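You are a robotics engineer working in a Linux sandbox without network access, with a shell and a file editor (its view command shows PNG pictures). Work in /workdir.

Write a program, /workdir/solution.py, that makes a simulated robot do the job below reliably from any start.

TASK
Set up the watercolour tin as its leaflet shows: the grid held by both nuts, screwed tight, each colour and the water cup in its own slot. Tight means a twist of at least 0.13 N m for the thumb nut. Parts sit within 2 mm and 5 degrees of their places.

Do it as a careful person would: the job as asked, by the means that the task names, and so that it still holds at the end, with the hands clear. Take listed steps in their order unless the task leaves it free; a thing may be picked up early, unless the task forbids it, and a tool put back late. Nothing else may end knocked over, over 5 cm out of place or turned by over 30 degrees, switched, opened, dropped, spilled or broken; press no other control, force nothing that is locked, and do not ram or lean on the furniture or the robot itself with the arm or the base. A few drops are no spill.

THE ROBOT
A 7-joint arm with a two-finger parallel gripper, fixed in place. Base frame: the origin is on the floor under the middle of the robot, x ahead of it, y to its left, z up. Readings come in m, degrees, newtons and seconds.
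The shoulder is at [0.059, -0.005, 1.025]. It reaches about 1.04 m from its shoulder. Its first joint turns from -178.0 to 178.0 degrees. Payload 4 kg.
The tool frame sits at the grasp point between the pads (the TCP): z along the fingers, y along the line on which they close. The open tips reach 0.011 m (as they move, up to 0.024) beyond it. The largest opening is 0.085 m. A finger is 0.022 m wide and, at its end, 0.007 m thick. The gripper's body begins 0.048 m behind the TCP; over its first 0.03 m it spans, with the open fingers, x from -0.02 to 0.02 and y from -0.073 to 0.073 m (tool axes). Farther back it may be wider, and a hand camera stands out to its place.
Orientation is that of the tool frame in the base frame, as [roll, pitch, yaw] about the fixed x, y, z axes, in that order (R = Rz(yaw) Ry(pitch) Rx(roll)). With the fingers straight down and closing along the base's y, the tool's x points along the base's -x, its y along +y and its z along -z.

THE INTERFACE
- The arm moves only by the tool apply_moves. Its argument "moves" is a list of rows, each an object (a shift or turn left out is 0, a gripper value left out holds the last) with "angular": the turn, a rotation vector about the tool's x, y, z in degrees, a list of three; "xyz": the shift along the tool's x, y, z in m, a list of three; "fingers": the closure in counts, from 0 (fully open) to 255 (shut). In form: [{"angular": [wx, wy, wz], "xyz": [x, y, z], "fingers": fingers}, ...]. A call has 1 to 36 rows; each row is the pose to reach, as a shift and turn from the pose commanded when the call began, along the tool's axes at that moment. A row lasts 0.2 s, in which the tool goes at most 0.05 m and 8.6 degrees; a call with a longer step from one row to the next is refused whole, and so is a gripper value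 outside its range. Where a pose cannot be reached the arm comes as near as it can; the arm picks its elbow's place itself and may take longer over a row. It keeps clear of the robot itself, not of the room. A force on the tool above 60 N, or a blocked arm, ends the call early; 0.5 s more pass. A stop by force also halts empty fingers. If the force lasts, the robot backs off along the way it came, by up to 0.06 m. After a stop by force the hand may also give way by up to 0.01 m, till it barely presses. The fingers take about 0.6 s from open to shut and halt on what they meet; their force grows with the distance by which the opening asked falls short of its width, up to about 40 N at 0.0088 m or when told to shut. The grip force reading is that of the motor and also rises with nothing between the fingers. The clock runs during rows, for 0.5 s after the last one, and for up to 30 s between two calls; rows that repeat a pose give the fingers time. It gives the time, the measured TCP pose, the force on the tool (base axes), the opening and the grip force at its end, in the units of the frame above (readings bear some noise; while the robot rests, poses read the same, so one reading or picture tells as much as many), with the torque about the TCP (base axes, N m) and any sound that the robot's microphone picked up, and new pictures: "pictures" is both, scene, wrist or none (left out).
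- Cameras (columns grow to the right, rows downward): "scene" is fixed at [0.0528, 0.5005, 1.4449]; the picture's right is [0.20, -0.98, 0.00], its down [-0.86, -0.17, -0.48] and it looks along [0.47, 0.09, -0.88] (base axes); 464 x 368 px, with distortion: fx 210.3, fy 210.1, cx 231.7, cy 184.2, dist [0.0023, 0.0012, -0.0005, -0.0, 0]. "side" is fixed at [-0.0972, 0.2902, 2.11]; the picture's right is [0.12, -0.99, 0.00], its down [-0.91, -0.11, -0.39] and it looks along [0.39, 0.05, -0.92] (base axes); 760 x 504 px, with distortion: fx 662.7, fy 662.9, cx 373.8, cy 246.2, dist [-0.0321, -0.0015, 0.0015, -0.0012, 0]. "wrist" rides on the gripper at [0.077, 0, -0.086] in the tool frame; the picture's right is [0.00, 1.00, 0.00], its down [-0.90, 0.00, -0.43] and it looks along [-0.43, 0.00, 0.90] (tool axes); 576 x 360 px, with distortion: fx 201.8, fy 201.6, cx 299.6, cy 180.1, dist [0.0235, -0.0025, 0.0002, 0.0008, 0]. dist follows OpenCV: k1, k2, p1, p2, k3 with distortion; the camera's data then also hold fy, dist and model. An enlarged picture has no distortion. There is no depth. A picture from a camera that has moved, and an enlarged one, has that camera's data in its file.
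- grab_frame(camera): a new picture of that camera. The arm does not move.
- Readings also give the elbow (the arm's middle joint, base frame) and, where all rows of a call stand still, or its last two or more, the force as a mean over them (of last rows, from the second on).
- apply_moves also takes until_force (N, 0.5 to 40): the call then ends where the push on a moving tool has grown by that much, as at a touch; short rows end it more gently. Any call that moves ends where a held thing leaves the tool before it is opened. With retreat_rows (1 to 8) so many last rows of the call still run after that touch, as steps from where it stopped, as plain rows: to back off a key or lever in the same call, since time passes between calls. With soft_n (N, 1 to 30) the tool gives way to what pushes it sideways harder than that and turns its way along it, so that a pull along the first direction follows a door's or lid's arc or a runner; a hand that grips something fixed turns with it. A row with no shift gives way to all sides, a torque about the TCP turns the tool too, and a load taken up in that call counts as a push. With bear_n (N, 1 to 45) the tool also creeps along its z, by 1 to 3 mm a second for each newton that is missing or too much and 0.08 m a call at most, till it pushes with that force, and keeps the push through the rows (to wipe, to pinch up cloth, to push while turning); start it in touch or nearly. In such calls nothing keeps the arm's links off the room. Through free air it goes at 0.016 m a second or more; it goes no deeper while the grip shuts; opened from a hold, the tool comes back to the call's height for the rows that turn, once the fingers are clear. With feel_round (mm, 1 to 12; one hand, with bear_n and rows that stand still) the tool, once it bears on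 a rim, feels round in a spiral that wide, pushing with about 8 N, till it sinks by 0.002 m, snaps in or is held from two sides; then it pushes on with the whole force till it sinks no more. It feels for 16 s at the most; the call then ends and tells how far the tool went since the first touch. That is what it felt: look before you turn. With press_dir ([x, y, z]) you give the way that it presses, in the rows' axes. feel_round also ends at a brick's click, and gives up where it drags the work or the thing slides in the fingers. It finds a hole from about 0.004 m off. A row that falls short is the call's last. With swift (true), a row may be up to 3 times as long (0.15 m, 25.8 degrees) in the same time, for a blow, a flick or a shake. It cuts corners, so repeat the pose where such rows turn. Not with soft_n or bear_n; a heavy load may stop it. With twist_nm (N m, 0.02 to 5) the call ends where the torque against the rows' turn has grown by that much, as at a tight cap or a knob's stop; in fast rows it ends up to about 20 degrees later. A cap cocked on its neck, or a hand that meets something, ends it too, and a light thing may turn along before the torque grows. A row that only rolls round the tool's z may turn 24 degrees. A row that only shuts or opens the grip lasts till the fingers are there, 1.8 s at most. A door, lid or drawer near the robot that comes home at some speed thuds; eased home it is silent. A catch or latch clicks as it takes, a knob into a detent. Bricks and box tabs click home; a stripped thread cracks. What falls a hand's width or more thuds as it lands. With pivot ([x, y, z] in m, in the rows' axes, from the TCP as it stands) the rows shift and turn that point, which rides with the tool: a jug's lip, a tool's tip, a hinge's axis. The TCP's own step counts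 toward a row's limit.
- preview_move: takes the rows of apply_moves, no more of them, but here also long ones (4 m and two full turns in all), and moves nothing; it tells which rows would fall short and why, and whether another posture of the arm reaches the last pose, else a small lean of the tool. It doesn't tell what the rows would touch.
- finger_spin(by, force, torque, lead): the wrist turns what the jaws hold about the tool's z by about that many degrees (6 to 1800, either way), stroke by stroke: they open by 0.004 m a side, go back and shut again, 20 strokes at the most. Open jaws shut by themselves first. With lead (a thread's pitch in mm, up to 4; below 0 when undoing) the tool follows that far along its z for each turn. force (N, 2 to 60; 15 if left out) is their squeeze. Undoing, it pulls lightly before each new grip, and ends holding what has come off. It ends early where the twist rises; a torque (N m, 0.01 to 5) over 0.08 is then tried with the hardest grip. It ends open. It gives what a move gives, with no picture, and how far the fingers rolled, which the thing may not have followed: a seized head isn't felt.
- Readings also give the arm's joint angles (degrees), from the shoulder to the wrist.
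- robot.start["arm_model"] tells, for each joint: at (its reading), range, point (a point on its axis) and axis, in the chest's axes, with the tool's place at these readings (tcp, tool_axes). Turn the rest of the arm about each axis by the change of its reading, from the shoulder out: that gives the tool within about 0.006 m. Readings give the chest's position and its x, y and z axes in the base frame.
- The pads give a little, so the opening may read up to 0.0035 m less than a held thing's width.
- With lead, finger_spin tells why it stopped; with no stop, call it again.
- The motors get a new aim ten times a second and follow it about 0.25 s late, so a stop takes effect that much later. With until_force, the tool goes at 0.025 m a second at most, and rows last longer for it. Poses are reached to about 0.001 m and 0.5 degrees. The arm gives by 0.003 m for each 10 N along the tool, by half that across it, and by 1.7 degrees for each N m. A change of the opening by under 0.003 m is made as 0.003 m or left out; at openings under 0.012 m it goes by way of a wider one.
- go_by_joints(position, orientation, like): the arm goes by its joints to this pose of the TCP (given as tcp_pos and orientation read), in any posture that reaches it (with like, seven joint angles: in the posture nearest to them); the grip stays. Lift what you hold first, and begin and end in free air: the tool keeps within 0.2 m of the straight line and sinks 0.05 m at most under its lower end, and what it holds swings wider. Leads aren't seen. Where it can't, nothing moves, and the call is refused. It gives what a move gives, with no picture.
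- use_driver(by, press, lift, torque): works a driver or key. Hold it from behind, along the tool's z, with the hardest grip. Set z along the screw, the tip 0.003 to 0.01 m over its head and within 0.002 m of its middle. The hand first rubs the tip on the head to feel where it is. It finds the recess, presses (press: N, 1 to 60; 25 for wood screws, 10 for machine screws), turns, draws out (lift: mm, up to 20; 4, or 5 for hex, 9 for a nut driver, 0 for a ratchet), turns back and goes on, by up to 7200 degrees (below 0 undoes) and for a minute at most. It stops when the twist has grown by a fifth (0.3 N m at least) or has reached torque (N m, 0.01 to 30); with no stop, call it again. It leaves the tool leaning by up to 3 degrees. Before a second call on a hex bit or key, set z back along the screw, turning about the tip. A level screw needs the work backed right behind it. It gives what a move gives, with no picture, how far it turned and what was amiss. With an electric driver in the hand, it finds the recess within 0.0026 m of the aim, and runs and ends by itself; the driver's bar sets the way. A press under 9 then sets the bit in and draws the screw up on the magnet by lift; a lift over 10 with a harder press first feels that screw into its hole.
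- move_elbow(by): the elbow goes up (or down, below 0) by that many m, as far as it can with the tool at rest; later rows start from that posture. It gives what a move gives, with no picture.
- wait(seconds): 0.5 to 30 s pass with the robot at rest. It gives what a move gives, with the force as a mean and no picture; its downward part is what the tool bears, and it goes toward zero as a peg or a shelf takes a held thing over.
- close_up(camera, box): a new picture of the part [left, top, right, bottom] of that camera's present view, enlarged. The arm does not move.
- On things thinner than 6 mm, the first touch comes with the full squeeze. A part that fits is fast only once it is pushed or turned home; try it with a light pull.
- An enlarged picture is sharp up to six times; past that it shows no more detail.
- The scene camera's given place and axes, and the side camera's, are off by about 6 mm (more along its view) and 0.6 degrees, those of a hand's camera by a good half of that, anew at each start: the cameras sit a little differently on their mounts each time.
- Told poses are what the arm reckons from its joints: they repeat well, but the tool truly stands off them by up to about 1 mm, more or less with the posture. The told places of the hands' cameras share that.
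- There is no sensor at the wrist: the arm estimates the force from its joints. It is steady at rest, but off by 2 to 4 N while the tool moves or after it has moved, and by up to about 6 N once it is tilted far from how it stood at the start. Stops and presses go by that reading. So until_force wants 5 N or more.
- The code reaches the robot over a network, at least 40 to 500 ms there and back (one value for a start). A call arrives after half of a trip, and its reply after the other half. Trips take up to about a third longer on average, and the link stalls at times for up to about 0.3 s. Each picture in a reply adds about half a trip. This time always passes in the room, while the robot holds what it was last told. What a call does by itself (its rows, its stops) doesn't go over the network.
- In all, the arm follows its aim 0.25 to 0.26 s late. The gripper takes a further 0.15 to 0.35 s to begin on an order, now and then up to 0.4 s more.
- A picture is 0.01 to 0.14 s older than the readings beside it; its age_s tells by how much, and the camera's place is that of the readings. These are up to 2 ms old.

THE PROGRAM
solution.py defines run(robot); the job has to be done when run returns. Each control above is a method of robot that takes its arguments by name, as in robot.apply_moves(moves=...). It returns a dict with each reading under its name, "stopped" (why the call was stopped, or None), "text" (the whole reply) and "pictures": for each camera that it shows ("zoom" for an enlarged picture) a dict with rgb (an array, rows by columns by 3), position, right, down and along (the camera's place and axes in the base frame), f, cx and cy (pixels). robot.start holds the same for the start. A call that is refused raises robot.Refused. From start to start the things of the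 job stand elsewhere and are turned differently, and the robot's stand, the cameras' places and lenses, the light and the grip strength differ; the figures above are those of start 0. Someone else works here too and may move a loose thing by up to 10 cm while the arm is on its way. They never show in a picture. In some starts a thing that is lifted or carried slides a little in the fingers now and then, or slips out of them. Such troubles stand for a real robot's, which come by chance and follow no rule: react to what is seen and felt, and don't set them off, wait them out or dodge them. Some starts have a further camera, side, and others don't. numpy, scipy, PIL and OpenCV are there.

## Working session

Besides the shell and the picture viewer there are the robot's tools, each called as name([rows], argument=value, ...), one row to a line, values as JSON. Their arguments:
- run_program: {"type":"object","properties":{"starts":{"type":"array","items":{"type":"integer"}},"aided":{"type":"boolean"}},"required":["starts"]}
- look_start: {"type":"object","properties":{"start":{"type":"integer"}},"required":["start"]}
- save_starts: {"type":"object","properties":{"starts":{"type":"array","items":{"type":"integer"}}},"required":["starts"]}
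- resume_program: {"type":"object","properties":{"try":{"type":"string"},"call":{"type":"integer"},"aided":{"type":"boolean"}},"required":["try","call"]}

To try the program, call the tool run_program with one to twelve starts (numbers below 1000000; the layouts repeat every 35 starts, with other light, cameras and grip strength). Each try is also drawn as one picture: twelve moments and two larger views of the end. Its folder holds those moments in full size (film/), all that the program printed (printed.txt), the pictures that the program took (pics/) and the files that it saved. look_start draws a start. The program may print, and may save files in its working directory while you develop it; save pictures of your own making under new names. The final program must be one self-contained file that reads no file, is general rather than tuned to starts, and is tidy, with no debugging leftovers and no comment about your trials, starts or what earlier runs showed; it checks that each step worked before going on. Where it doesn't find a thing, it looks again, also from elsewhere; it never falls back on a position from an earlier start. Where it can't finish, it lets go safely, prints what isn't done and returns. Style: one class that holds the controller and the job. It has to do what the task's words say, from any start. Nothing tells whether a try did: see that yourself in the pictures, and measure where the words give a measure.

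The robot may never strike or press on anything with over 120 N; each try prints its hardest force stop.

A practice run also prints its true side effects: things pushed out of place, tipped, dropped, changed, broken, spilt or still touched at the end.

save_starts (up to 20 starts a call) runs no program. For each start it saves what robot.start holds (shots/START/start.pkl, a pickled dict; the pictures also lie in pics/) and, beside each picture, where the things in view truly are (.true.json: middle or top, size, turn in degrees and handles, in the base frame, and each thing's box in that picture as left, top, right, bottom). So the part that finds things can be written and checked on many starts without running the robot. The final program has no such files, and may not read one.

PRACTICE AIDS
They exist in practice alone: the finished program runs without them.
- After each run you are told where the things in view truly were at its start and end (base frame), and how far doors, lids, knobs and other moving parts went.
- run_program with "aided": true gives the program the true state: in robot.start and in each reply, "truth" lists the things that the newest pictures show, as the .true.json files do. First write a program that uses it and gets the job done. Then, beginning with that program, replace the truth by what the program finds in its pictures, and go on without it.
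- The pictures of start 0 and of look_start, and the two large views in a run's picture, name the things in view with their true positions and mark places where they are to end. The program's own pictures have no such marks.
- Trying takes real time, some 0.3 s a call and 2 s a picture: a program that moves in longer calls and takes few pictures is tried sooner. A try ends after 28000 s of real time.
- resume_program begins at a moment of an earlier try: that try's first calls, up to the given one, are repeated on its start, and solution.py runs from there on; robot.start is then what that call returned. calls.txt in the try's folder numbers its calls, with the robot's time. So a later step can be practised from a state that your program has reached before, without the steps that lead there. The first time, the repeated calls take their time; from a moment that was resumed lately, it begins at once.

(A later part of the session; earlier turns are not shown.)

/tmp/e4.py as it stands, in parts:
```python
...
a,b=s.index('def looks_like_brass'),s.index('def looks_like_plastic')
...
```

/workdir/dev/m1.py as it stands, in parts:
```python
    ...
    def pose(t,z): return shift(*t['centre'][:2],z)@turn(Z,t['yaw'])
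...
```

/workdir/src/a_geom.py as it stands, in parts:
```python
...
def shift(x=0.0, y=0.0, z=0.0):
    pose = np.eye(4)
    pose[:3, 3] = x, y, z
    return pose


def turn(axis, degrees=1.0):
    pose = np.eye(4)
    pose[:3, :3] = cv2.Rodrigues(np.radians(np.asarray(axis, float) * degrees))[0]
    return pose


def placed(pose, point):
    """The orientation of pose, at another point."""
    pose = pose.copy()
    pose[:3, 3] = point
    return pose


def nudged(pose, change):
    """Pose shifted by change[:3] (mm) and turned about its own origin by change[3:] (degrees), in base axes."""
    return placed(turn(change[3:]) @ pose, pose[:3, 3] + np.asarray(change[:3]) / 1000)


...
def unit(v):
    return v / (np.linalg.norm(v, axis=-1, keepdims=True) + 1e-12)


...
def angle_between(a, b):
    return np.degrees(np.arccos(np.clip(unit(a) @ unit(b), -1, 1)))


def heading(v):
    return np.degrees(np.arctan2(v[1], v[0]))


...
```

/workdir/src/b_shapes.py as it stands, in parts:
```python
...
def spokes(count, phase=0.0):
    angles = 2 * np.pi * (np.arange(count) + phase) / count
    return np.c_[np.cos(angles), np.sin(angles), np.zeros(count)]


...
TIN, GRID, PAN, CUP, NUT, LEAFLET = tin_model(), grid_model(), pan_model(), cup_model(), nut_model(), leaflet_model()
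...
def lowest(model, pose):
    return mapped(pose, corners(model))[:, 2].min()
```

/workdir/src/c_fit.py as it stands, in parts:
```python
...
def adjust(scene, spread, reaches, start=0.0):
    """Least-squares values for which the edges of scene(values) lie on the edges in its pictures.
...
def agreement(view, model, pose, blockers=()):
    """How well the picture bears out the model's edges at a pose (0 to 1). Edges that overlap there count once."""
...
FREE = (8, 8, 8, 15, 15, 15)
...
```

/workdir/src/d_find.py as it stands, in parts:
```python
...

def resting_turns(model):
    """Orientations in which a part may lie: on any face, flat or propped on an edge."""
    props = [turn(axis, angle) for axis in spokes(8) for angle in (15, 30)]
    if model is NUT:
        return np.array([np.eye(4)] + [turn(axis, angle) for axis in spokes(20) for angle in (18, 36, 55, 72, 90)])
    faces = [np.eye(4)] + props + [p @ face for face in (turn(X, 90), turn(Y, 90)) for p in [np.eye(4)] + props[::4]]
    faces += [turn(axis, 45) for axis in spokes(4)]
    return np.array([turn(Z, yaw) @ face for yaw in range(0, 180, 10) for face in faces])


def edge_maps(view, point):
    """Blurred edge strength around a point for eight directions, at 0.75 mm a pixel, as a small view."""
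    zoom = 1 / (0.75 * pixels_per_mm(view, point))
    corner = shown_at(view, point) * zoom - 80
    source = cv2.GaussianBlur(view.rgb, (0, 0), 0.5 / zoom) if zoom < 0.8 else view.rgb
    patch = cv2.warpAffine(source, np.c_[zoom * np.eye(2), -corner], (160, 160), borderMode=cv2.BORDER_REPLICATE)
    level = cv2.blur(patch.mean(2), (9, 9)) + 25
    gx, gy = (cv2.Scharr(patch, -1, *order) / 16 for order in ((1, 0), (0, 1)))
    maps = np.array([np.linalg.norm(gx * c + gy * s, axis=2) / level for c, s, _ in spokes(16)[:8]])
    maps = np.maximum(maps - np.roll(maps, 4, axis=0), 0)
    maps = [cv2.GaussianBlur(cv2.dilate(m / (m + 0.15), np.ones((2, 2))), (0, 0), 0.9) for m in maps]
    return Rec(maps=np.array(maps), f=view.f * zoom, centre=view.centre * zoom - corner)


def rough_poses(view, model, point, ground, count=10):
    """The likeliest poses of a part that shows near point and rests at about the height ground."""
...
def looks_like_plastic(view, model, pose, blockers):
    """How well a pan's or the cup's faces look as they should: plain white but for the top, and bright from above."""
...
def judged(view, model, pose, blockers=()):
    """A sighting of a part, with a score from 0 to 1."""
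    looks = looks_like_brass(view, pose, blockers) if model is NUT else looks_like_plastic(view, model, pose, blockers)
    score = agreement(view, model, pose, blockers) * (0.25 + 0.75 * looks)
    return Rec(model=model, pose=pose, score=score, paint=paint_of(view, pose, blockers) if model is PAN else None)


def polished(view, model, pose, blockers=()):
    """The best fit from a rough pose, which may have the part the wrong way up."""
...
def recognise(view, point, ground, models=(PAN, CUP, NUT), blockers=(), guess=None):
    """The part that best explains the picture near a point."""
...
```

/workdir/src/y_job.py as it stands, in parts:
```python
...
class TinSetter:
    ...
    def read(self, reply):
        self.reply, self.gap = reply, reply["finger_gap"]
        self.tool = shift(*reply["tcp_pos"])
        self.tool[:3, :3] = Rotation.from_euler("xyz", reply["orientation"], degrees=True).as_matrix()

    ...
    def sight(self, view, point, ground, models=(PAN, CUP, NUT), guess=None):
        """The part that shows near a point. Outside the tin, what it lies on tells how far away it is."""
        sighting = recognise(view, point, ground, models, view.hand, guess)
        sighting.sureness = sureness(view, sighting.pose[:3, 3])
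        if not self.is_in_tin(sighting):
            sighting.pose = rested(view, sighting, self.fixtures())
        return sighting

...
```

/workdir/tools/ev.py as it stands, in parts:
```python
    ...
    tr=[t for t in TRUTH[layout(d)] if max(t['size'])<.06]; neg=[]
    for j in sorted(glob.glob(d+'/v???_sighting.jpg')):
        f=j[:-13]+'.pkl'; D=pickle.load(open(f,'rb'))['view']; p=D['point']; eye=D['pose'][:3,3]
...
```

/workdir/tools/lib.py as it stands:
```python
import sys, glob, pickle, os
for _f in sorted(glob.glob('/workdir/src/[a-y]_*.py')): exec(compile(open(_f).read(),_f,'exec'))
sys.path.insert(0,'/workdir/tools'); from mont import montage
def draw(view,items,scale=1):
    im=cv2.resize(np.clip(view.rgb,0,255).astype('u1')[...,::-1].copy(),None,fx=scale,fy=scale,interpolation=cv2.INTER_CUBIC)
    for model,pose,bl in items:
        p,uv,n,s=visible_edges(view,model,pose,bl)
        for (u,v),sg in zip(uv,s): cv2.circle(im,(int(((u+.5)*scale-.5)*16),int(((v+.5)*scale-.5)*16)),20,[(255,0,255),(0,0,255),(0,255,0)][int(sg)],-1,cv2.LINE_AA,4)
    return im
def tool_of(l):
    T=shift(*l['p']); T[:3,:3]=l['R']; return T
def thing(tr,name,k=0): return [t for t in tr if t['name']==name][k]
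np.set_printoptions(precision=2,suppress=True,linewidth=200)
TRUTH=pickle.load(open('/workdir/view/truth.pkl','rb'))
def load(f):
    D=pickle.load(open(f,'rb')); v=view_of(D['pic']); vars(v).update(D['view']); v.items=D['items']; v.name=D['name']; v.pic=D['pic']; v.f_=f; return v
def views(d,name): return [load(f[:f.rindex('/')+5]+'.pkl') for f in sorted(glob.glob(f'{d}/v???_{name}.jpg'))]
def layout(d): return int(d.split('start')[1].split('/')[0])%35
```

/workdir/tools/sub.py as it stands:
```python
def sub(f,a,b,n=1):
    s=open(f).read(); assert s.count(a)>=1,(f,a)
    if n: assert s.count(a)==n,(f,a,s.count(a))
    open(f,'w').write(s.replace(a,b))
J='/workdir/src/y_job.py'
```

```bash
cd /workdir && cat > /tmp/t2.py <<'E'
exec(open('/workdir/tools/lib.py').read())
v=load('runs/027_start38/v335.pkl'); m,p=v.items[0]
yaw=heading(p[:3,0]); res=[]
for t in range(-80,81,10):
  for dx in (-0.006,0,0.006):
   for dy in (-0.006,0,0.006):
    g=placed(turn(Z,yaw)@turn(X,t),(0.370+dx,0.478+dy,0.77))
    s=polished(v,CUP,g,v.hand); res.append((s.score,t,s))
res.sort(key=lambda r:-r[0])
for sc,t,s in res[:8]: print(t,round(sc,2),round(angle_between(s.pose[:3,2],Z)),round(lowest(CUP,s.pose)*1e3,1),s.pose[:3,3]*1e3, round(agreement(v,CUP,s.pose,v.hand),2), round(looks_like_plastic(v,CUP,s.pose,v.hand),2))
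up=[r for r in res if r[2].pose[2,2]>0][:3]
for sc,t,s in up: print('up',t,round(sc,2),round(angle_between(s.pose[:3,2],Z)),round(lowest(CUP,s.pose)*1e3,1),s.pose[:3,3]*1e3, round(agreement(v,CUP,s.pose,v.hand),2), round(looks_like_plastic(v,CUP,s.pose,v.hand),2))
print([round(angle_between(q[:3,2],Z)) for q in rough_poses(v,CUP,p[:3,3],0.75,60)])
cv2.imwrite('view/m1.png',np.hstack([draw(v,[(CUP,r[2].pose,v.hand)]) for r in (res[0],up[0])]))
E
python3 /tmp/t2.py
```

```text
-10 0.66 171 753.7 [371.78 482.13 771.56] 0.66 1.0
-60 0.65 60 746.3 [369.85 477.79 765.69] 0.65 1.0
0 0.58 173 753.9 [369.42 483.61 770.93] 0.58 1.0
-20 0.58 160 753.3 [375.8  483.82 772.4 ] 0.62 0.91
50 0.56 126 751.3 [376.98 484.03 771.47] 0.65 0.82
-50 0.55 125 750.2 [370.4  472.96 770.04] 0.55 1.0
-10 0.55 169 755.5 [376.77 477.27 773.97] 0.55 1.0
-50 0.54 126 751.1 [365.68 478.9  771.25] 0.54 1.0
up -60 0.65 60 746.3 [369.85 477.79 765.69] 0.65 1.0
up -70 0.52 63 747.3 [369.61 477.56 765.3 ] 0.52 1.0
up -60 0.51 65 748.8 [370.47 473.57 767.09] 0.53 0.97
[0, 15, 15, 105, 15, 15, 75, 30, 15, 15, 30, 90, 90, 90, 105, 90, 15, 90, 45, 30, 45, 90, 45, 30, 0, 30, 15, 30, 90, 15, 15, 90, 90, 90, 15, 75, 15, 45, 90, 30, 105, 30, 15, 90, 75, 90, 90, 45, 15, 90, 15, 15, 15, 75, 30, 30, 105, 90, 90, 30]
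```

View /workdir/view/m1.png

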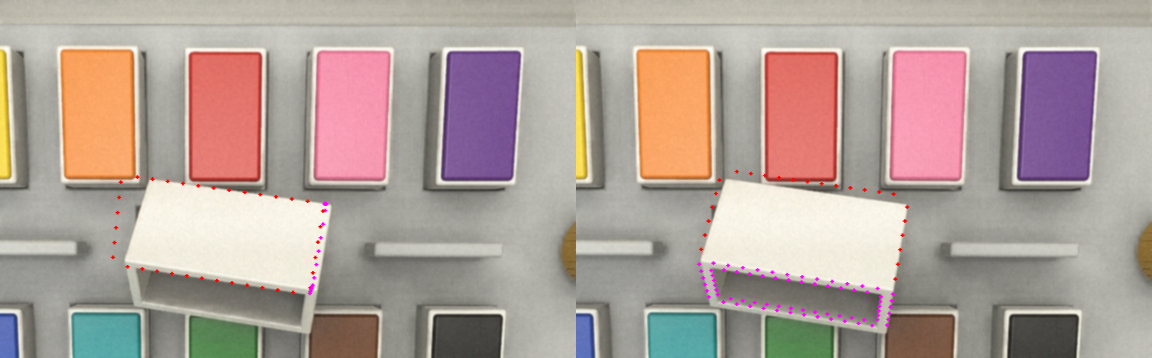

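```bash
cd /workdir && sed -n 444,475p runs/027_start38/log.txt | grep 'observe\|!!!' | cut -c1-120; for s in 14 23 35 36 41 45 48; do echo == $s; grep -A400 DROP runs/027_start$s/log.txt | grep -c observe; done; sed -n '/def note/,/^class\|^def /p' dev/debug.py | head -50 | cut -c1-200
```

```text
== 14
81
== 23
35
== 35
103
== 36
39
== 41
37
== 45
32
== 48
46
    def note(self, kind, *a):
        h = '%d %.0fs %s' % (self.robot.n, self.reply['time_s'], kind)
        if kind == 'calibrate':
            say(h, a[0], np.array(a[1]), [draw(v, [(m, p, b)], 'cal') for v, m, p, b in a[2]][0])
        elif kind == 'pinch':
            g = a[1]; say(h, a[0].model.name, 'final' if g.final else 'transfer', 'cost %.0f open %.3f gap %.4f f %.0f' % (g.cost, g.opening, self.gap, self.reply['gripper_force']), 'lean/roll', *[np.
        elif kind == 'observe':
            p, s, v = a; say(h, s.model.name, 'score %.2f tilt %.0f' % (s.score, angle_between(s.pose[:3, 2], Z)), 'moved', (s.pose[:3, 3] - p.pose[:3, 3]) * 1000, 'low %.1f' % (1000 * lowest(s.model,
        elif kind == 'fit':
            say(h, a[0], [round(float(agreement(a[1], *i)), 2) for i in a[2]], draw(a[1], a[2], a[0]))
        elif kind == 'hold':
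            say(h, 'score %.2f' % a[1], 'pos', a[0][:3, 3] * 1000, 'change', (a[0][:3, 3] - self.held.pose[:3, 3]) * 1000, rotation_vector(a[0] @ inverse(self.held.pose)), draw(a[2], [(self.held.model
        elif kind == 'grid':
            v, g, c = a; say(h, 'score %.2f' % agreement(v, GRID, g, c), len(visible_edges(v, GRID, g, c)[0]), 'change', six(inverse(self.grid) @ g), draw(v, [(GRID, g, c)], 'follow'))
        elif kind == 'placed':
            n, v, s, c, o = a; say(h, n, 'score %.2f' % s.score, six(o), draw(v, [(s.model, s.pose, c)], 'placed'))
        elif kind == 'trouble':
            say(h, '!!!', *a, '|', self.reply['stopped'])
        elif kind == 'error':
            e = inverse(a[0]) @ self.tool @ self.held.pose
            if e[0, 0] < 0: e = e @ turn(Z, 180)
            say(h, six(e), 'F', self.reply['ft_force'], 'stopped' if 'stopped in row' in self.reply['text'] else '')
        elif kind == 'map':
            v, g = a; items = [(TIN, self.tin, v.hand)] + [(m, p, []) for m, p in ((GRID, g), (LEAFLET, self.leaflet[0].pose @ inverse(LEAFLET.sides[0]) if self.leaflet else None)) if p is not None]
            say(h, 'boards', len(self.boards), [(m.name, round(float(agreement(v, m, p, b)), 2)) for m, p, b in items], draw(v, items + [(Rec(edges=rectangle_edges(BOARD / 2 * Z, 2 * b.half, (20, 20))
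        elif kind == 'search':
            v, odd, scale = a; v.state = dict(table=self.grounds[0], wood=self.grounds[1], tin=self.tin, grid=self.grid, leaflet=self.leaflet, boards=self.boards); n = draw(v, [], 'search'); im = cv2.
            for k, uv in enumerate(spots(odd, scale)): cv2.putText(im, str(k), tuple(map(int, uv)), 0, 0.6, (0, 0, 255), 2)
            cv2.imwrite(n + '_odd.jpg', np.vstack([im, np.clip(v.rgb, 0, 255).astype('u1')[..., ::-1]])); say(h, len(spots(odd, scale)), n)
        elif kind == 'sighting':
            v, point, s = a; v.point = point; v.ground = self.ground_at(point)
            say(h, s.model.name, 'score %.2f tilt %.0f' % (s.score, angle_between(s.pose[:3, 2], Z)), s.pose[:3, 3] * 1000, s.paint.rgb if s.paint else '', draw(v, [(s.model, s.pose, v.hand)], 'sighti
        elif kind == 'pose': say(h, a[0], six(a[1]))
        elif kind == 'spin': say(h, [l for l in self.reply['text'].split('\n') if l.split(':')[0] not in KEYS], self.reply['stopped'])
        elif kind == 'set_down': say(h, a[0].name, 'tilt %.0f' % angle_between(a[1][:3, 2], Z), 'low %.1f' % (1000 * lowest(*a)))
        else: say(h, *a)
```

```bash
cd /workdir && sed -n 444,560p runs/027_start38/log.txt | grep -n 'observe\|!!!' | head -14 | cut -c1-120; for s in 14 23 35 36 38 41 45 48; do echo == $s; awk '/DROP/{d=1;n=0} d&&/observe/{n++; if(n<=2)print $4,$6,$8,$NF} /pinch/{d=0}' runs/027_start$s/log.txt | tr '\n' ';'; echo; done
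```

```text
64:829 1864s observe pan score 0.47 tilt 89 moved [-0.98 -1.38 -2.11] low 747.0 [0.97 0.95 0.9 ] v413
65:831 1866s observe pan score 0.62 tilt 169 moved [ -3.45   8.38 -11.2 ] low 746.0 [1. 1. 1.] v414
66:833 1869s observe pan score 0.45 tilt 153 moved [-0.57 -4.31  4.14] low 745.6 [1. 1. 1.] v415
67:835 1871s observe pan score 0.66 tilt 160 moved [ 0.04  0.03 -0.05] low 742.5 [1. 1. 1.] v416
68:837 1874s observe cup score 0.47 tilt 152 moved [-1.03  9.34  3.36] low 746.6  v417
69:839 1876s observe cup score 0.58 tilt 149 moved [-6.49  9.62 10.25] low 745.9  v418
70:841 1879s observe pan score 0.52 tilt 148 moved [13.08  4.08 -3.32] low 738.6 [1. 1. 1.] v419
71:843 1882s observe pan score 0.53 tilt 169 moved [-1.71  0.89 -4.07] low 740.6 [1. 1. 1.] v420
72:845 1885s observe pan score 0.80 tilt 0 moved [ 3.66  4.16 -3.26] low 743.4 [0.36 0.46 0.81] v421
73:847 1887s observe pan score 0.81 tilt 1 moved [ 0.34 -0.54  1.27] low 744.4 [0.27 0.36 0.67] v422
74:849 1891s observe cup score 0.40 tilt 87 moved [-4.47  4.73  7.86] low 747.1  v423
75:851 1894s observe cup score 0.44 tilt 162 moved [ 2.41 -8.06  6.54] low 753.1  v424
76:853 1896s observe cup score 0.47 tilt 159 moved [-9.6  -1.48 -0.88] low 744.1  v425
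77:855 1898s observe cup score 0.58 tilt 149 moved [-6.89 12.49  6.92] low 748.1  v426
== 14
nut 0.93 1 v108;nut 0.95 0 v109;pan 0.80 3 v163;pan 0.86 0 v164;
== 23
nut 0.94 18 v087;nut 0.95 30 v088;pan 0.94 0 v175;pan 0.91 0 v176;pan 0.75 28 v242;pan 0.97 26 v243;pan 0.95 0 v279;pan 0.96 0 v280;pan 0.45 26 v319;pan 0.60 5 v320;
== 35
nut 0.92 1 v057;nut 0.96 0 v058;pan 0.96 0 v331;pan 0.97 0 v332;cup 0.49 164 v459;cup 0.41 93 v460;pan 0.97 0 v533;pan 0.86 0 v534;
== 36
nut 0.95 16 v080;nut 0.55 15 v081;pan 0.95 0 v138;pan 0.90 0 v139;pan 0.91 12 v183;pan 0.91 12 v184;pan 0.89 0 v230;pan 0.85 0 v231;pan 0.54 151 v288;pan 0.44 10 v289;
== 38
cup 0.51 164 v073;cup 0.54 148 v074;nut 0.95 1 v175;nut 0.89 1 v176;pan 0.95 0 v270;pan 0.96 0 v271;pan 0.88 1 v307;pan 0.83 3 v308;pan 0.47 89 v413;pan 0.62 169 v414;
== 41
nut 0.93 1 v088;nut 0.96 0 v089;pan 0.95 0 v149;pan 0.86 1 v150;pan 0.70 90 v202;pan 0.81 88 v203;pan 0.95 0 v240;pan 0.87 0 v241;pan 0.55 147 v281;pan 0.56 148 v282;
== 45
nut 0.95 1 v073;nut 0.96 0 v074;pan 0.96 0 v115;pan 0.91 0 v116;pan 0.96 0 v165;pan 0.95 0 v166;pan 0.94 0 v200;pan 0.81 0 v201;cup 0.90 40 v236;cup 0.94 41 v237;
== 48
nut 0.84 2 v063;pan 0.98 0 v146;pan 0.95 0 v147;pan 0.84 142 v263;pan 0.91 139 v264;pan 0.95 0 v323;pan 0.79 1 v324;cup 0.93 0 v359;cup 0.98 0 v360;
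```

```bash
cd /workdir && cat > /tmp/t3.py <<'E'
exec(open('/workdir/tools/lib.py').read())
import time
from multiprocessing import Pool
cv2.setNumThreads(1)
def cross(views, part, ground):
    model, sightings = part.model, []
    for view in views:
        for pose in rough_poses(view, model, part.pose[:3, 3], ground) + [part.pose]:
            pose = polished(view, model, pose, view.hand).pose
            ray = unit(pose[:3, 3] - view.pose[:3, 3])
            pose = max((shift(*d * ray) @ pose for d in np.linspace(-0.012, 0.012, 13)),
                       key=lambda p: sum(agreement(v, model, p, v.hand) for v in views))
            pose = nudged(pose, adjust(lambda n: [(v, model, nudged(pose, n), v.hand) for v in views], FREE, (3, 2, 1.5, 1, 0.7, 0.5)))
            sightings.append([judged(v, model, pose, v.hand) for v in views])
    best = max(sightings, key=lambda ss: np.mean([s.score for s in ss]))
    return best
def job(a):
    d,names,sc=a
    vs=[load(f'{d}/{n}.pkl') for n in names]; m,p=vs[0].items[0]
    m={'pan':PAN,'cup':CUP,'nut':NUT}[m if isinstance(m,str) else m.name]
    t=time.time(); b=cross(vs,Rec(model=m,pose=p),0.751)
    cv2.imwrite(f'/tmp/x_{d[-2:]}_{names[0]}.png',np.hstack([cv2.resize(draw(v,[(m,b[0].pose,v.hand)]),None,fx=.5,fy=.5) for v in vs]))
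    return f"{d[-2:]} {names} {m.name} was {sc} now {np.round([s.score for s in b],2)} tilt {angle_between(b[0].pose[:3,2],Z):.0f} low {lowest(m,b[0].pose)*1e3:.1f} {time.time()-t:.0f}s"
jobs=[]
for s in (14,23,35,36,38,41,45,48):
    d=f'runs/027_start{s}'; L=[l.split() for l in open(d+'/log.txt')]; sight=[]; k=0; cnt=0
    while k<len(L)-1:
        l=L[k]
        if len(l)>2 and l[2]=='map': sight=[]; cnt=0
        if len(l)>2 and l[2]=='sighting': sight.append(l)
        if len(l)>2 and l[2]=='observe' and L[k+1][2]=='observe' and L[k-1][2] in('sighting','observe') and sight:
            p=load(f'{d}/{l[-1]}.pkl').items[0][1][:3,3]
            def pos(x):
                t=' '.join(x); return np.array(t[t.index('[')+1:t.index(']')].split(),float)/1e3
            c=[x for x in sight if x[3]==l[3] and np.linalg.norm((pos(x)-p)[:2])<0.022]
            if c:
                x=max(c,key=lambda x:float(x[5])); 
                if float(x[5])>0.62 and (d,x[-1]) not in [(j[0],j[1][0]) for j in jobs] and int(x[-1][1:])<700: jobs.append((d,[x[-1],l[-1],L[k+1][-1]],[x[5],l[5],L[k+1][5]]))
            k+=1
        k+=1
print(len(jobs),os.cpu_count())
pickle.dump(jobs,open('/tmp/jobs.pkl','wb'))
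with Pool(os.cpu_count()) as P:
    for r in P.imap(job,jobs): print(r.replace("'",""))
E
OMP_NUM_THREADS=1 OPENBLAS_NUM_THREADS=1 timeout 570 python3 /tmp/t3.py 2>&1 | cut -c1-130 | tail -75
```

```text
14 [v107, v108, v109] nut was [0.90, 0.93, 0.95] now [0.87 0.87 0.93] tilt 0 low 748.9 6s
14 [v162, v163, v164] pan was [0.92, 0.80, 0.86] now [0.92 0.58 0.77] tilt 1 low 742.9 7s
14 [v214, v312, v313] pan was [0.78, 0.46, 0.56] now [0.93 0.79 0.62] tilt 2 low 742.6 7s
14 [v216, v324, v325] nut was [0.90, 0.89, 0.91] now [0.65 0.83 0.89] tilt 1 low 748.7 4s
14 [v295, v330, v331] cup was [0.65, 0.49, 0.34] now [0.38 0.39 0.36] tilt 142 low 745.9 6s
14 [v191, v338, v339] pan was [0.88, 0.63, 0.45] now [0.37 0.88 0.83] tilt 1 low 765.8 7s
14 [v375, v463, v464] pan was [0.77, 0.86, 0.77] now [0.79 0.56 0.67] tilt 4 low 742.9 7s
14 [v376, v481, v482] nut was [0.89, 0.86, 0.91] now [0.88 0.79 0.78] tilt 1 low 748.4 5s
14 [v597, v622, v623] nut was [0.97, 0.94, 0.84] now [0.8  0.91 0.73] tilt 1 low 749.1 5s
14 [v498, v650, v651] pan was [0.83, 0.58, 0.67] now [0.74 0.82 0.64] tilt 1 low 766.7 6s
14 [v684, v777, v778] pan was [0.87, 0.82, 0.81] now [0.85 0.77 0.7 ] tilt 0 low 743.1 6s
14 [v686, v799, v800] nut was [0.90, 0.84, 0.91] now [0.82 0.81 0.86] tilt 0 low 748.9 5s
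14 [v662, v801, v802] pan was [0.81, 0.66, 0.68] now [0.53 0.79 0.7 ] tilt 5 low 763.5 7s
23 [v086, v087, v088] nut was [0.89, 0.94, 0.95] now [0.88 0.85 0.89] tilt 19 low 746.1 5s
23 [v174, v175, v176] pan was [0.90, 0.94, 0.91] now [0.84 0.81 0.87] tilt 0 low 749.7 6s
23 [v241, v242, v243] pan was [0.69, 0.75, 0.97] now [0.57 0.68 0.93] tilt 28 low 743.7 6s
23 [v278, v279, v280] pan was [0.94, 0.95, 0.96] now [0.68 0.81 0.85] tilt 1 low 749.8 6s
23 [v318, v321, v322] cup was [0.96, 0.98, 0.98] now [0.48 0.91 0.86] tilt 1 low 760.0 6s
35 [v056, v057, v058] nut was [0.94, 0.92, 0.96] now [0.82 0.81 0.9 ] tilt 2 low 749.6 6s
35 [v088, v090, v091] nut was [0.87, 0.95, 0.94] now [0.82 0.87 0.94] tilt 1 low 749.3 5s
35 [v089, v092, v093] nut was [0.89, 0.90, 0.95] now [0.83 0.85 0.91] tilt 1 low 749.2 5s
35 [v123, v124, v125] nut was [0.88, 0.96, 0.93] now [0.91 0.79 0.92] tilt 1 low 749.8 5s
35 [v152, v154, v155] nut was [0.87, 0.94, 0.92] now [0.88 0.91 0.93] tilt 0 low 749.2 5s
35 [v153, v156, v157] nut was [0.90, 0.92, 0.71] now [0.81 0.87 0.8 ] tilt 89 low 749.1 5s
35 [v243, v244, v245] nut was [0.87, 0.95, 0.95] now [0.91 0.91 0.86] tilt 19 low 743.3 5s
35 [v330, v331, v332] pan was [0.91, 0.96, 0.97] now [0.89 0.88 0.96] tilt 0 low 749.6 5s
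35 [v419, v471, v472] cup was [0.63, 0.49, 0.57] now [0.58 0.31 0.42] tilt 168 low 744.5 6s
35 [v456, v475, v476] pan was [0.87, 0.83, 0.86] now [0.83 0.82 0.83] tilt 0 low 743.9 7s
35 [v420, v483, v484] nut was [0.86, 0.88, 0.97] now [0.8  0.91 0.93] tilt 1 low 748.9 5s
35 [v495, v502, v503] pan was [0.73, 0.83, 0.94] now [0.79 0.72 0.85] tilt 91 low 748.6 7s
35 [v532, v533, v534] pan was [0.74, 0.97, 0.86] now [0.85 0.83 0.73] tilt 1 low 750.1 7s
35 [v555, v556, v557] pan was [0.94, 0.97, 0.85] now [0.34 0.91 0.83] tilt 0 low 749.7 7s
35 [v574, v575, v576] pan was [0.94, 0.97, 0.89] now [0.84 0.86 0.8 ] tilt 1 low 749.8 7s
35 [v591, v592, v593] pan was [0.91, 0.97, 0.86] now [0.39 0.95 0.83] tilt 1 low 749.4 6s
35 [v608, v609, v610] pan was [0.95, 0.98, 0.86] now [0.89 0.92 0.83] tilt 0 low 749.7 7s
35 [v624, v625, v626] pan was [0.94, 0.98, 0.87] now [0.89 0.91 0.82] tilt 0 low 749.8 7s
35 [v641, v642, v643] pan was [0.94, 0.98, 0.86] now [0.77 0.84 0.73] tilt 1 low 749.6 7s
36 [v079, v080, v081] nut was [0.88, 0.95, 0.55] now [0.68 0.76 0.44] tilt 17 low 751.2 6s
36 [v137, v138, v139] pan was [0.93, 0.95, 0.90] now [0.82 0.75 0.77] tilt 0 low 751.4 7s
36 [v182, v183, v184] pan was [0.70, 0.91, 0.91] now [0.61 0.61 0.84] tilt 13 low 745.2 6s
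36 [v229, v230, v231] pan was [0.85, 0.89, 0.85] now [0.79 0.33 0.82] tilt 1 low 751.1 6s
36 [v260, v288, v289] pan was [0.70, 0.54, 0.44] now [0.22 0.44 0.43] tilt 51 low 751.8 7s
36 [v267, v292, v293] pan was [0.93, 0.84, 0.82] now [0.89 0.64 0.69] tilt 1 low 744.9 6s
36 [v287, v294, v295] cup was [0.68, 0.50, 0.91] now [0.59 0.39 0.82] tilt 45 low 745.0 7s
38 [v072, v075, v076] nut was [0.74, 0.62, 0.84] now [0.73 0.86 0.8 ] tilt 90 low 749.3 5s
38 [v104, v105, v106] nut was [0.86, 0.85, 0.88] now [0.77 0.88 0.87] tilt 90 low 748.8 4s
38 [v164, v177, v178] pan was [0.64, 0.64, 0.83] now [0.77 0.61 0.72] tilt 38 low 749.8 7s
38 [v174, v185, v186] pan was [0.67, 0.53, 0.49] now [0.53 0.52 0.66] tilt 169 low 729.1 6s
38 [v144, v187, v188] pan was [0.94, 0.85, 0.46] now [0.82 0.5  0.  ] tilt 178 low 746.4 6s
38 [v214, v215, v216] pan was [0.84, 0.69, 0.80] now [0.75 0.74 0.67] tilt 39 low 749.7 7s
38 [v269, v270, v271] pan was [0.89, 0.95, 0.96] now [0.87 0.87 0.88] tilt 0 low 761.6 7s
38 [v306, v307, v308] pan was [0.88, 0.88, 0.83] now [0.79 0.76 0.69] tilt 1 low 744.5 7s
38 [v366, v415, v416] pan was [0.68, 0.45, 0.66] now [0.7  0.36 0.62] tilt 163 low 754.4 7s
38 [v374, v421, v422] pan was [0.68, 0.80, 0.81] now [0.89 0.81 0.75] tilt 0 low 744.6 7s
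38 [v453, v534, v535] pan was [0.82, 0.54, 0.64] now [0.67 0.36 0.51] tilt 171 low 751.6 6s
38 [v489, v542, v543] pan was [0.70, 0.87, 0.80] now [0.8  0.77 0.76] tilt 0 low 743.9 6s
38 [v580, v656, v657] pan was [0.82, 0.51, 0.65] now [0.48 0.37 0.66] tilt 169 low 756.0 6s
38 [v602, v666, v667] pan was [0.76, 0.88, 0.81] now [0.91 0.81 0.74] tilt 0 low 744.0 7s
38 [v697, v774, v775] pan was [0.82, 0.43, 0.69] now [0.51 0.33 0.66] tilt 168 low 755.1 7s
41 [v087, v088, v089] nut was [0.88, 0.93, 0.96] now [0.83 0.87 0.93] tilt 1 low 749.7 5s
41 [v148, v149, v150] pan was [0.94, 0.95, 0.86] now [0.91 0.92 0.83] tilt 0 low 750.2 7s
41 [v201, v202, v203] pan was [0.70, 0.70, 0.81] now [0.48 0.67 0.57] tilt 91 low 743.8 6s
41 [v239, v240, v241] pan was [0.93, 0.95, 0.87] now [0.91 0.93 0.77] tilt 0 low 750.1 7s
41 [v280, v285, v286] cup was [0.97, 0.97, 0.99] now [0.67 0.9  0.95] tilt 1 low 761.0 7s
45 [v072, v073, v074] nut was [0.90, 0.95, 0.96] now [0.86 0.8  0.94] tilt 1 low 749.2 4s
45 [v114, v115, v116] pan was [0.94, 0.96, 0.91] now [0.82 0.9  0.87] tilt 0 low 749.6 7s
45 [v164, v165, v166] pan was [0.92, 0.96, 0.95] now [0.83 0.89 0.9 ] tilt 0 low 749.6 6s
45 [v199, v200, v201] pan was [0.89, 0.94, 0.81] now [0.87 0.91 0.8 ] tilt 0 low 749.5 6s
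45 [v235, v236, v237] cup was [0.70, 0.90, 0.94] now [0.8  0.7  0.94] tilt 40 low 742.3 6s
48 [v145, v146, v147] pan was [0.85, 0.98, 0.95] now [0.8  0.94 0.91] tilt 0 low 761.2 6s
48 [v187, v188, v189] pan was [0.88, 0.82, 0.93] now [0.75 0.69 0.88] tilt 19 low 743.8 7s
48 [v225, v226, v227] pan was [0.90, 0.80, 0.94] now [0.82 0.68 0.92] tilt 18 low 744.2 6s
48 [v262, v263, v264] pan was [0.81, 0.84, 0.91] now [0.63 0.76 0.66] tilt 141 low 743.7 7s
48 [v322, v323, v324] pan was [0.80, 0.95, 0.79] now [0.81 0.85 0.82] tilt 0 low 750.3 7s
48 [v358, v359, v360] cup was [0.98, 0.93, 0.98] now [0.97 0.64 0.94] tilt 0 low 749.8 7s
```

```bash
cd /workdir && cat > /tmp/t4.py <<'E'
exec(open('/workdir/tools/lib.py').read())
ims=[]
for n in ('v534','v535','v656','v657','v774','v775'):
    v=load(f'runs/027_start38/{n}.pkl'); m,p=v.items[0]
    s=recognise(v,p[:3,3],0.75,(PAN,CUP,NUT),v.hand)
    print(n,s.model.name,round(s.score,2),round(angle_between(s.pose[:3,2],Z)),round(lowest(s.model,s.pose)*1e3,1),s.pose[:3,3]*1e3)
    ims.append(cv2.resize(draw(v,[(s.model,s.pose,v.hand)]),None,fx=.7,fy=.7))
cv2.imwrite('view/m1.png',np.vstack([np.hstack(ims[:3]),np.hstack(ims[3:])]))
E
python3 /tmp/t4.py
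```

```text
v534 cup 0.58 168 752.2 [375.02 473.89 769.76]
v535 pan 0.71 166 754.6 [369.04 485.27 768.04]
v656 cup 0.58 168 752.5 [375.18 475.1  771.24]
v657 pan 0.66 163 753.1 [370.02 483.93 767.4 ]
v774 cup 0.55 166 750.1 [376.91 476.53 769.91]
v775 pan 0.69 173 748.2 [368.67 484.75 759.  ]
```

View /workdir/view/m1.png

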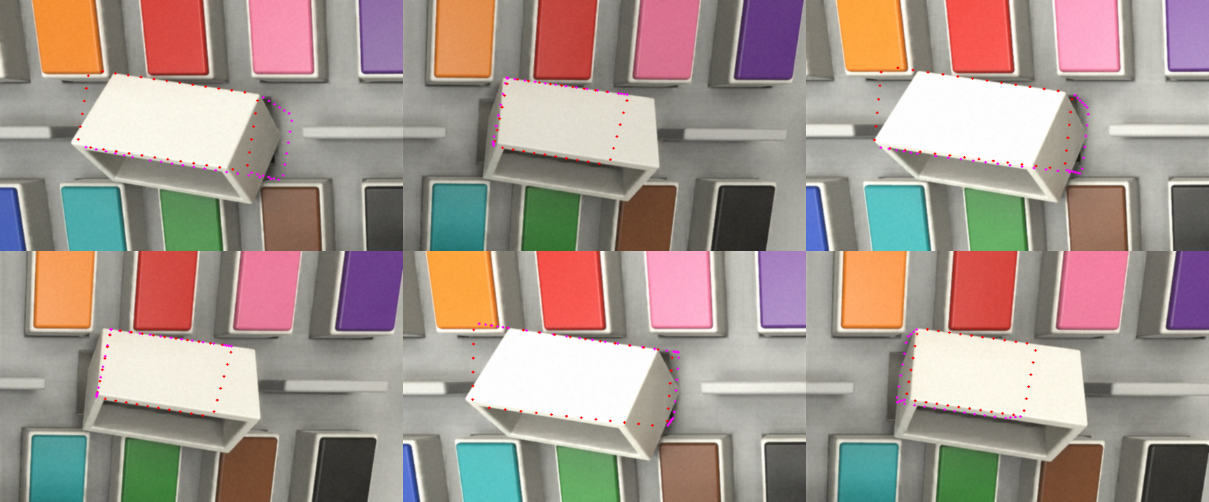

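```bash
cd /workdir && cat > /tmp/t5.py <<'E'
exec(open('/workdir/tools/lib.py').read())
import time
old=resting_turns
def dense(model):
    if model is NUT: return old(model)
    faces=[turn(X,a)@turn(Y,b) for a in range(-90,90,15) for b in (0,)]
    ups=[turn(axis,tilt) for tilt in range(0,91,15) for axis in spokes(max(1,2*round(12*np.sin(np.radians(tilt)))))[:None if tilt<90 else 12]]
    return np.array([turn(Z,yaw)@f for yaw in range(0,180,10) for f in ups])
print(len(old(CUP)),len(dense(CUP)))
for name,f in (('old',old),('dense',dense)):
  resting_turns=functools.lru_cache(None)(lambda k,f=f:f(CUP)); rt=resting_turns; resting_turns=lambda m:rt(0)
  for n in ('v335','v534','v535','v656','v657','v774','v775'):
    v=load(f'runs/027_start38/{n}.pkl'); m,p=v.items[0]; t=time.time()
    ps=rough_poses(v,CUP,np.array([0.371,0.478,0.768]),0.75,30); t1=time.time()-t
    ss=[polished(v,CUP,q,v.hand) for q in ps]
    k=max(range(30),key=lambda k:ss[k].score); s=ss[k]
    good=[(j,round(x.score,2)) for j,x in enumerate(ss) if 45<angle_between(x.pose[:3,2],Z)<70 and x.score>.55]
    print(name,n,k,round(s.score,2),round(angle_between(s.pose[:3,2],Z)),round(lowest(s.model,s.pose)*1e3,1),good[:3],'%.2f %.2f'%(t1,time.time()-t-t1))
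E
OMP_NUM_THREADS=1 python3 /tmp/t5.py | sed 's/np.float64//g'
```

```text
558 1638
old v335 23 0.82 54 742.4 [(23, (0.82))] 0.13 1.31
old v534 1 0.58 165 749.2 [] 0.12 1.36
old v535 13 0.76 49 741.3 [(13, (0.76))] 0.11 1.37
old v656 0 0.55 164 751.2 [] 0.12 1.29
old v657 14 0.76 48 741.6 [(14, (0.76))] 0.11 1.40
old v774 22 0.56 49 747.2 [(22, (0.56))] 0.11 1.36
old v775 0 0.63 176 748.6 [(19, (0.56))] 0.11 1.34
dense v335 1 0.85 58 742.6 [(1, (0.85)), (17, (0.65)), (20, (0.62))] 0.32 1.11
dense v534 3 0.64 57 745.1 [(3, (0.64))] 0.30 1.32
dense v535 0 0.86 58 742.0 [(0, (0.86)), (6, (0.64)), (18, (0.76))] 0.27 1.43
dense v656 5 0.64 57 745.4 [(5, (0.64))] 0.30 1.43
dense v657 0 0.86 58 742.2 [(0, (0.86)), (2, (0.63)), (20, (0.76))] 0.32 1.43
dense v774 2 0.6 57 745.8 [(2, (0.6))] 0.31 1.36
dense v775 0 0.85 58 742.1 [(0, (0.85))] 0.28 1.43
```

```bash
cd /workdir && cat > /tmp/t6.py <<'E'
exec(open('/workdir/tools/lib.py').read())
from multiprocessing import Pool
cv2.setNumThreads(1)
old=resting_turns
TILTS=np.array([np.eye(4)]+[turn(axis,angle) for angle,count in ((15,8),(30,12),(45,16),(60,20),(75,24),(90,24)) for axis in spokes(count)][:-12])
TURNS=np.array([turn(Z,yaw)@t for yaw in range(0,180,10) for t in TILTS])
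def job(f):
    global resting_turns
    v=load(f); out=[]
    for g in (old,lambda m:TILTS if m is NUT else TURNS):
        resting_turns=g
        s=recognise(v,v.point,v.ground,(PAN,CUP,NUT),v.hand); out.append((s.model.name,s.score,angle_between(s.pose[:3,2],Z),s.pose[:3,3]))
    return f,out
fs=[f[:f.rindex('/')+5]+'.pkl' for d in sorted(glob.glob('runs/024_start*'))+sorted(glob.glob('runs/023_start*')) for f in sorted(glob.glob(d+'/v???_sighting.jpg'))]
print(len(fs),os.cpu_count())
with Pool(os.cpu_count()) as P: R=P.map(job,fs[:700])
pickle.dump(R,open('/tmp/R.pkl','wb'))
a=np.array([[o[0][1],o[1][1]] for f,o in R])
print('sure',(a>.65).sum(0),'likely',(a>.5).sum(0),'mean',a[a.max(1)>.65].mean(0))
for f,(o,n) in R:
    if max(o[1],n[1])>.65 and (abs(o[1]-n[1])>.12 or o[0]!=n[0] or (abs(o[2]-n[2])>20)): print(f[5:],o[0],'%.2f %.0f'%o[1:3],'->',n[0],'%.2f %.0f'%n[1:3])
E
OMP_NUM_THREADS=1 OPENBLAS_NUM_THREADS=1 timeout 1500 python3 /tmp/t6.py
```

```text
274 2
sure [217 219] likely [221 221] mean [0.92 0.92]
024_start19/v046.pkl pan 0.74 36 -> nut 0.77 84
024_start27/v022.pkl pan 0.78 105 -> pan 0.77 70
024_start52/v014.pkl nut 0.62 86 -> nut 0.78 86
024_start63/v009.pkl nut 0.62 87 -> nut 0.85 87
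```

```bash
cd /workdir && cat > /tmp/e1.py <<'E'
exec(open('/workdir/tools/sub.py').read())
D='/workdir/src/d_find.py'
s=open(D).read()
a=s.index('def resting_turns'); b=s.index('def edge_maps')
s=s[:a]+'''def resting_turns(model):
    """Orientations in which a part may lie, flat or propped; its outline is the same either way up."""
    rings = [(0, [X])] + [(angle, spokes(count)) for angle, count in ((15, 8), (30, 12), (45, 16), (60, 20), (75, 24))]
    tilts = np.array([turn(axis, angle) for angle, axes in rings + [(90, spokes(24)[:12])] for axis in axes])
    return tilts if model is NUT else np.vstack([turn(Z, yaw) @ tilts for yaw in range(0, 180, 10)])


'''+s[b:]
open(D,'w').write(s)
E
python3 /tmp/e1.py; cat > /tmp/t4.py <<'E'
exec(open('/workdir/tools/lib.py').read())
ims=[]
for n in ('024_start19/v046','024_start27/v022'):
    v=load(f'runs/{n}.pkl')
    s=recognise(v,v.point,v.ground,(PAN,CUP,NUT),v.hand)
    print(n,s.model.name,round(s.score,2),round(angle_between(s.pose[:3,2],Z)),round(lowest(s.model,s.pose)*1e3,1),s.pose[:3,3]*1e3)
    ims.append(draw(v,[(s.model,s.pose,v.hand)]))
cv2.imwrite('view/m1.png',np.hstack(ims))
E
python3 /tmp/t4.py
```

```text
024_start19/v046 nut 0.77 84 737.2 [491.46 102.68 748.74]
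024_start27/v022 pan 0.77 70 739.3 [ 602.15 -106.59  754.86]
```

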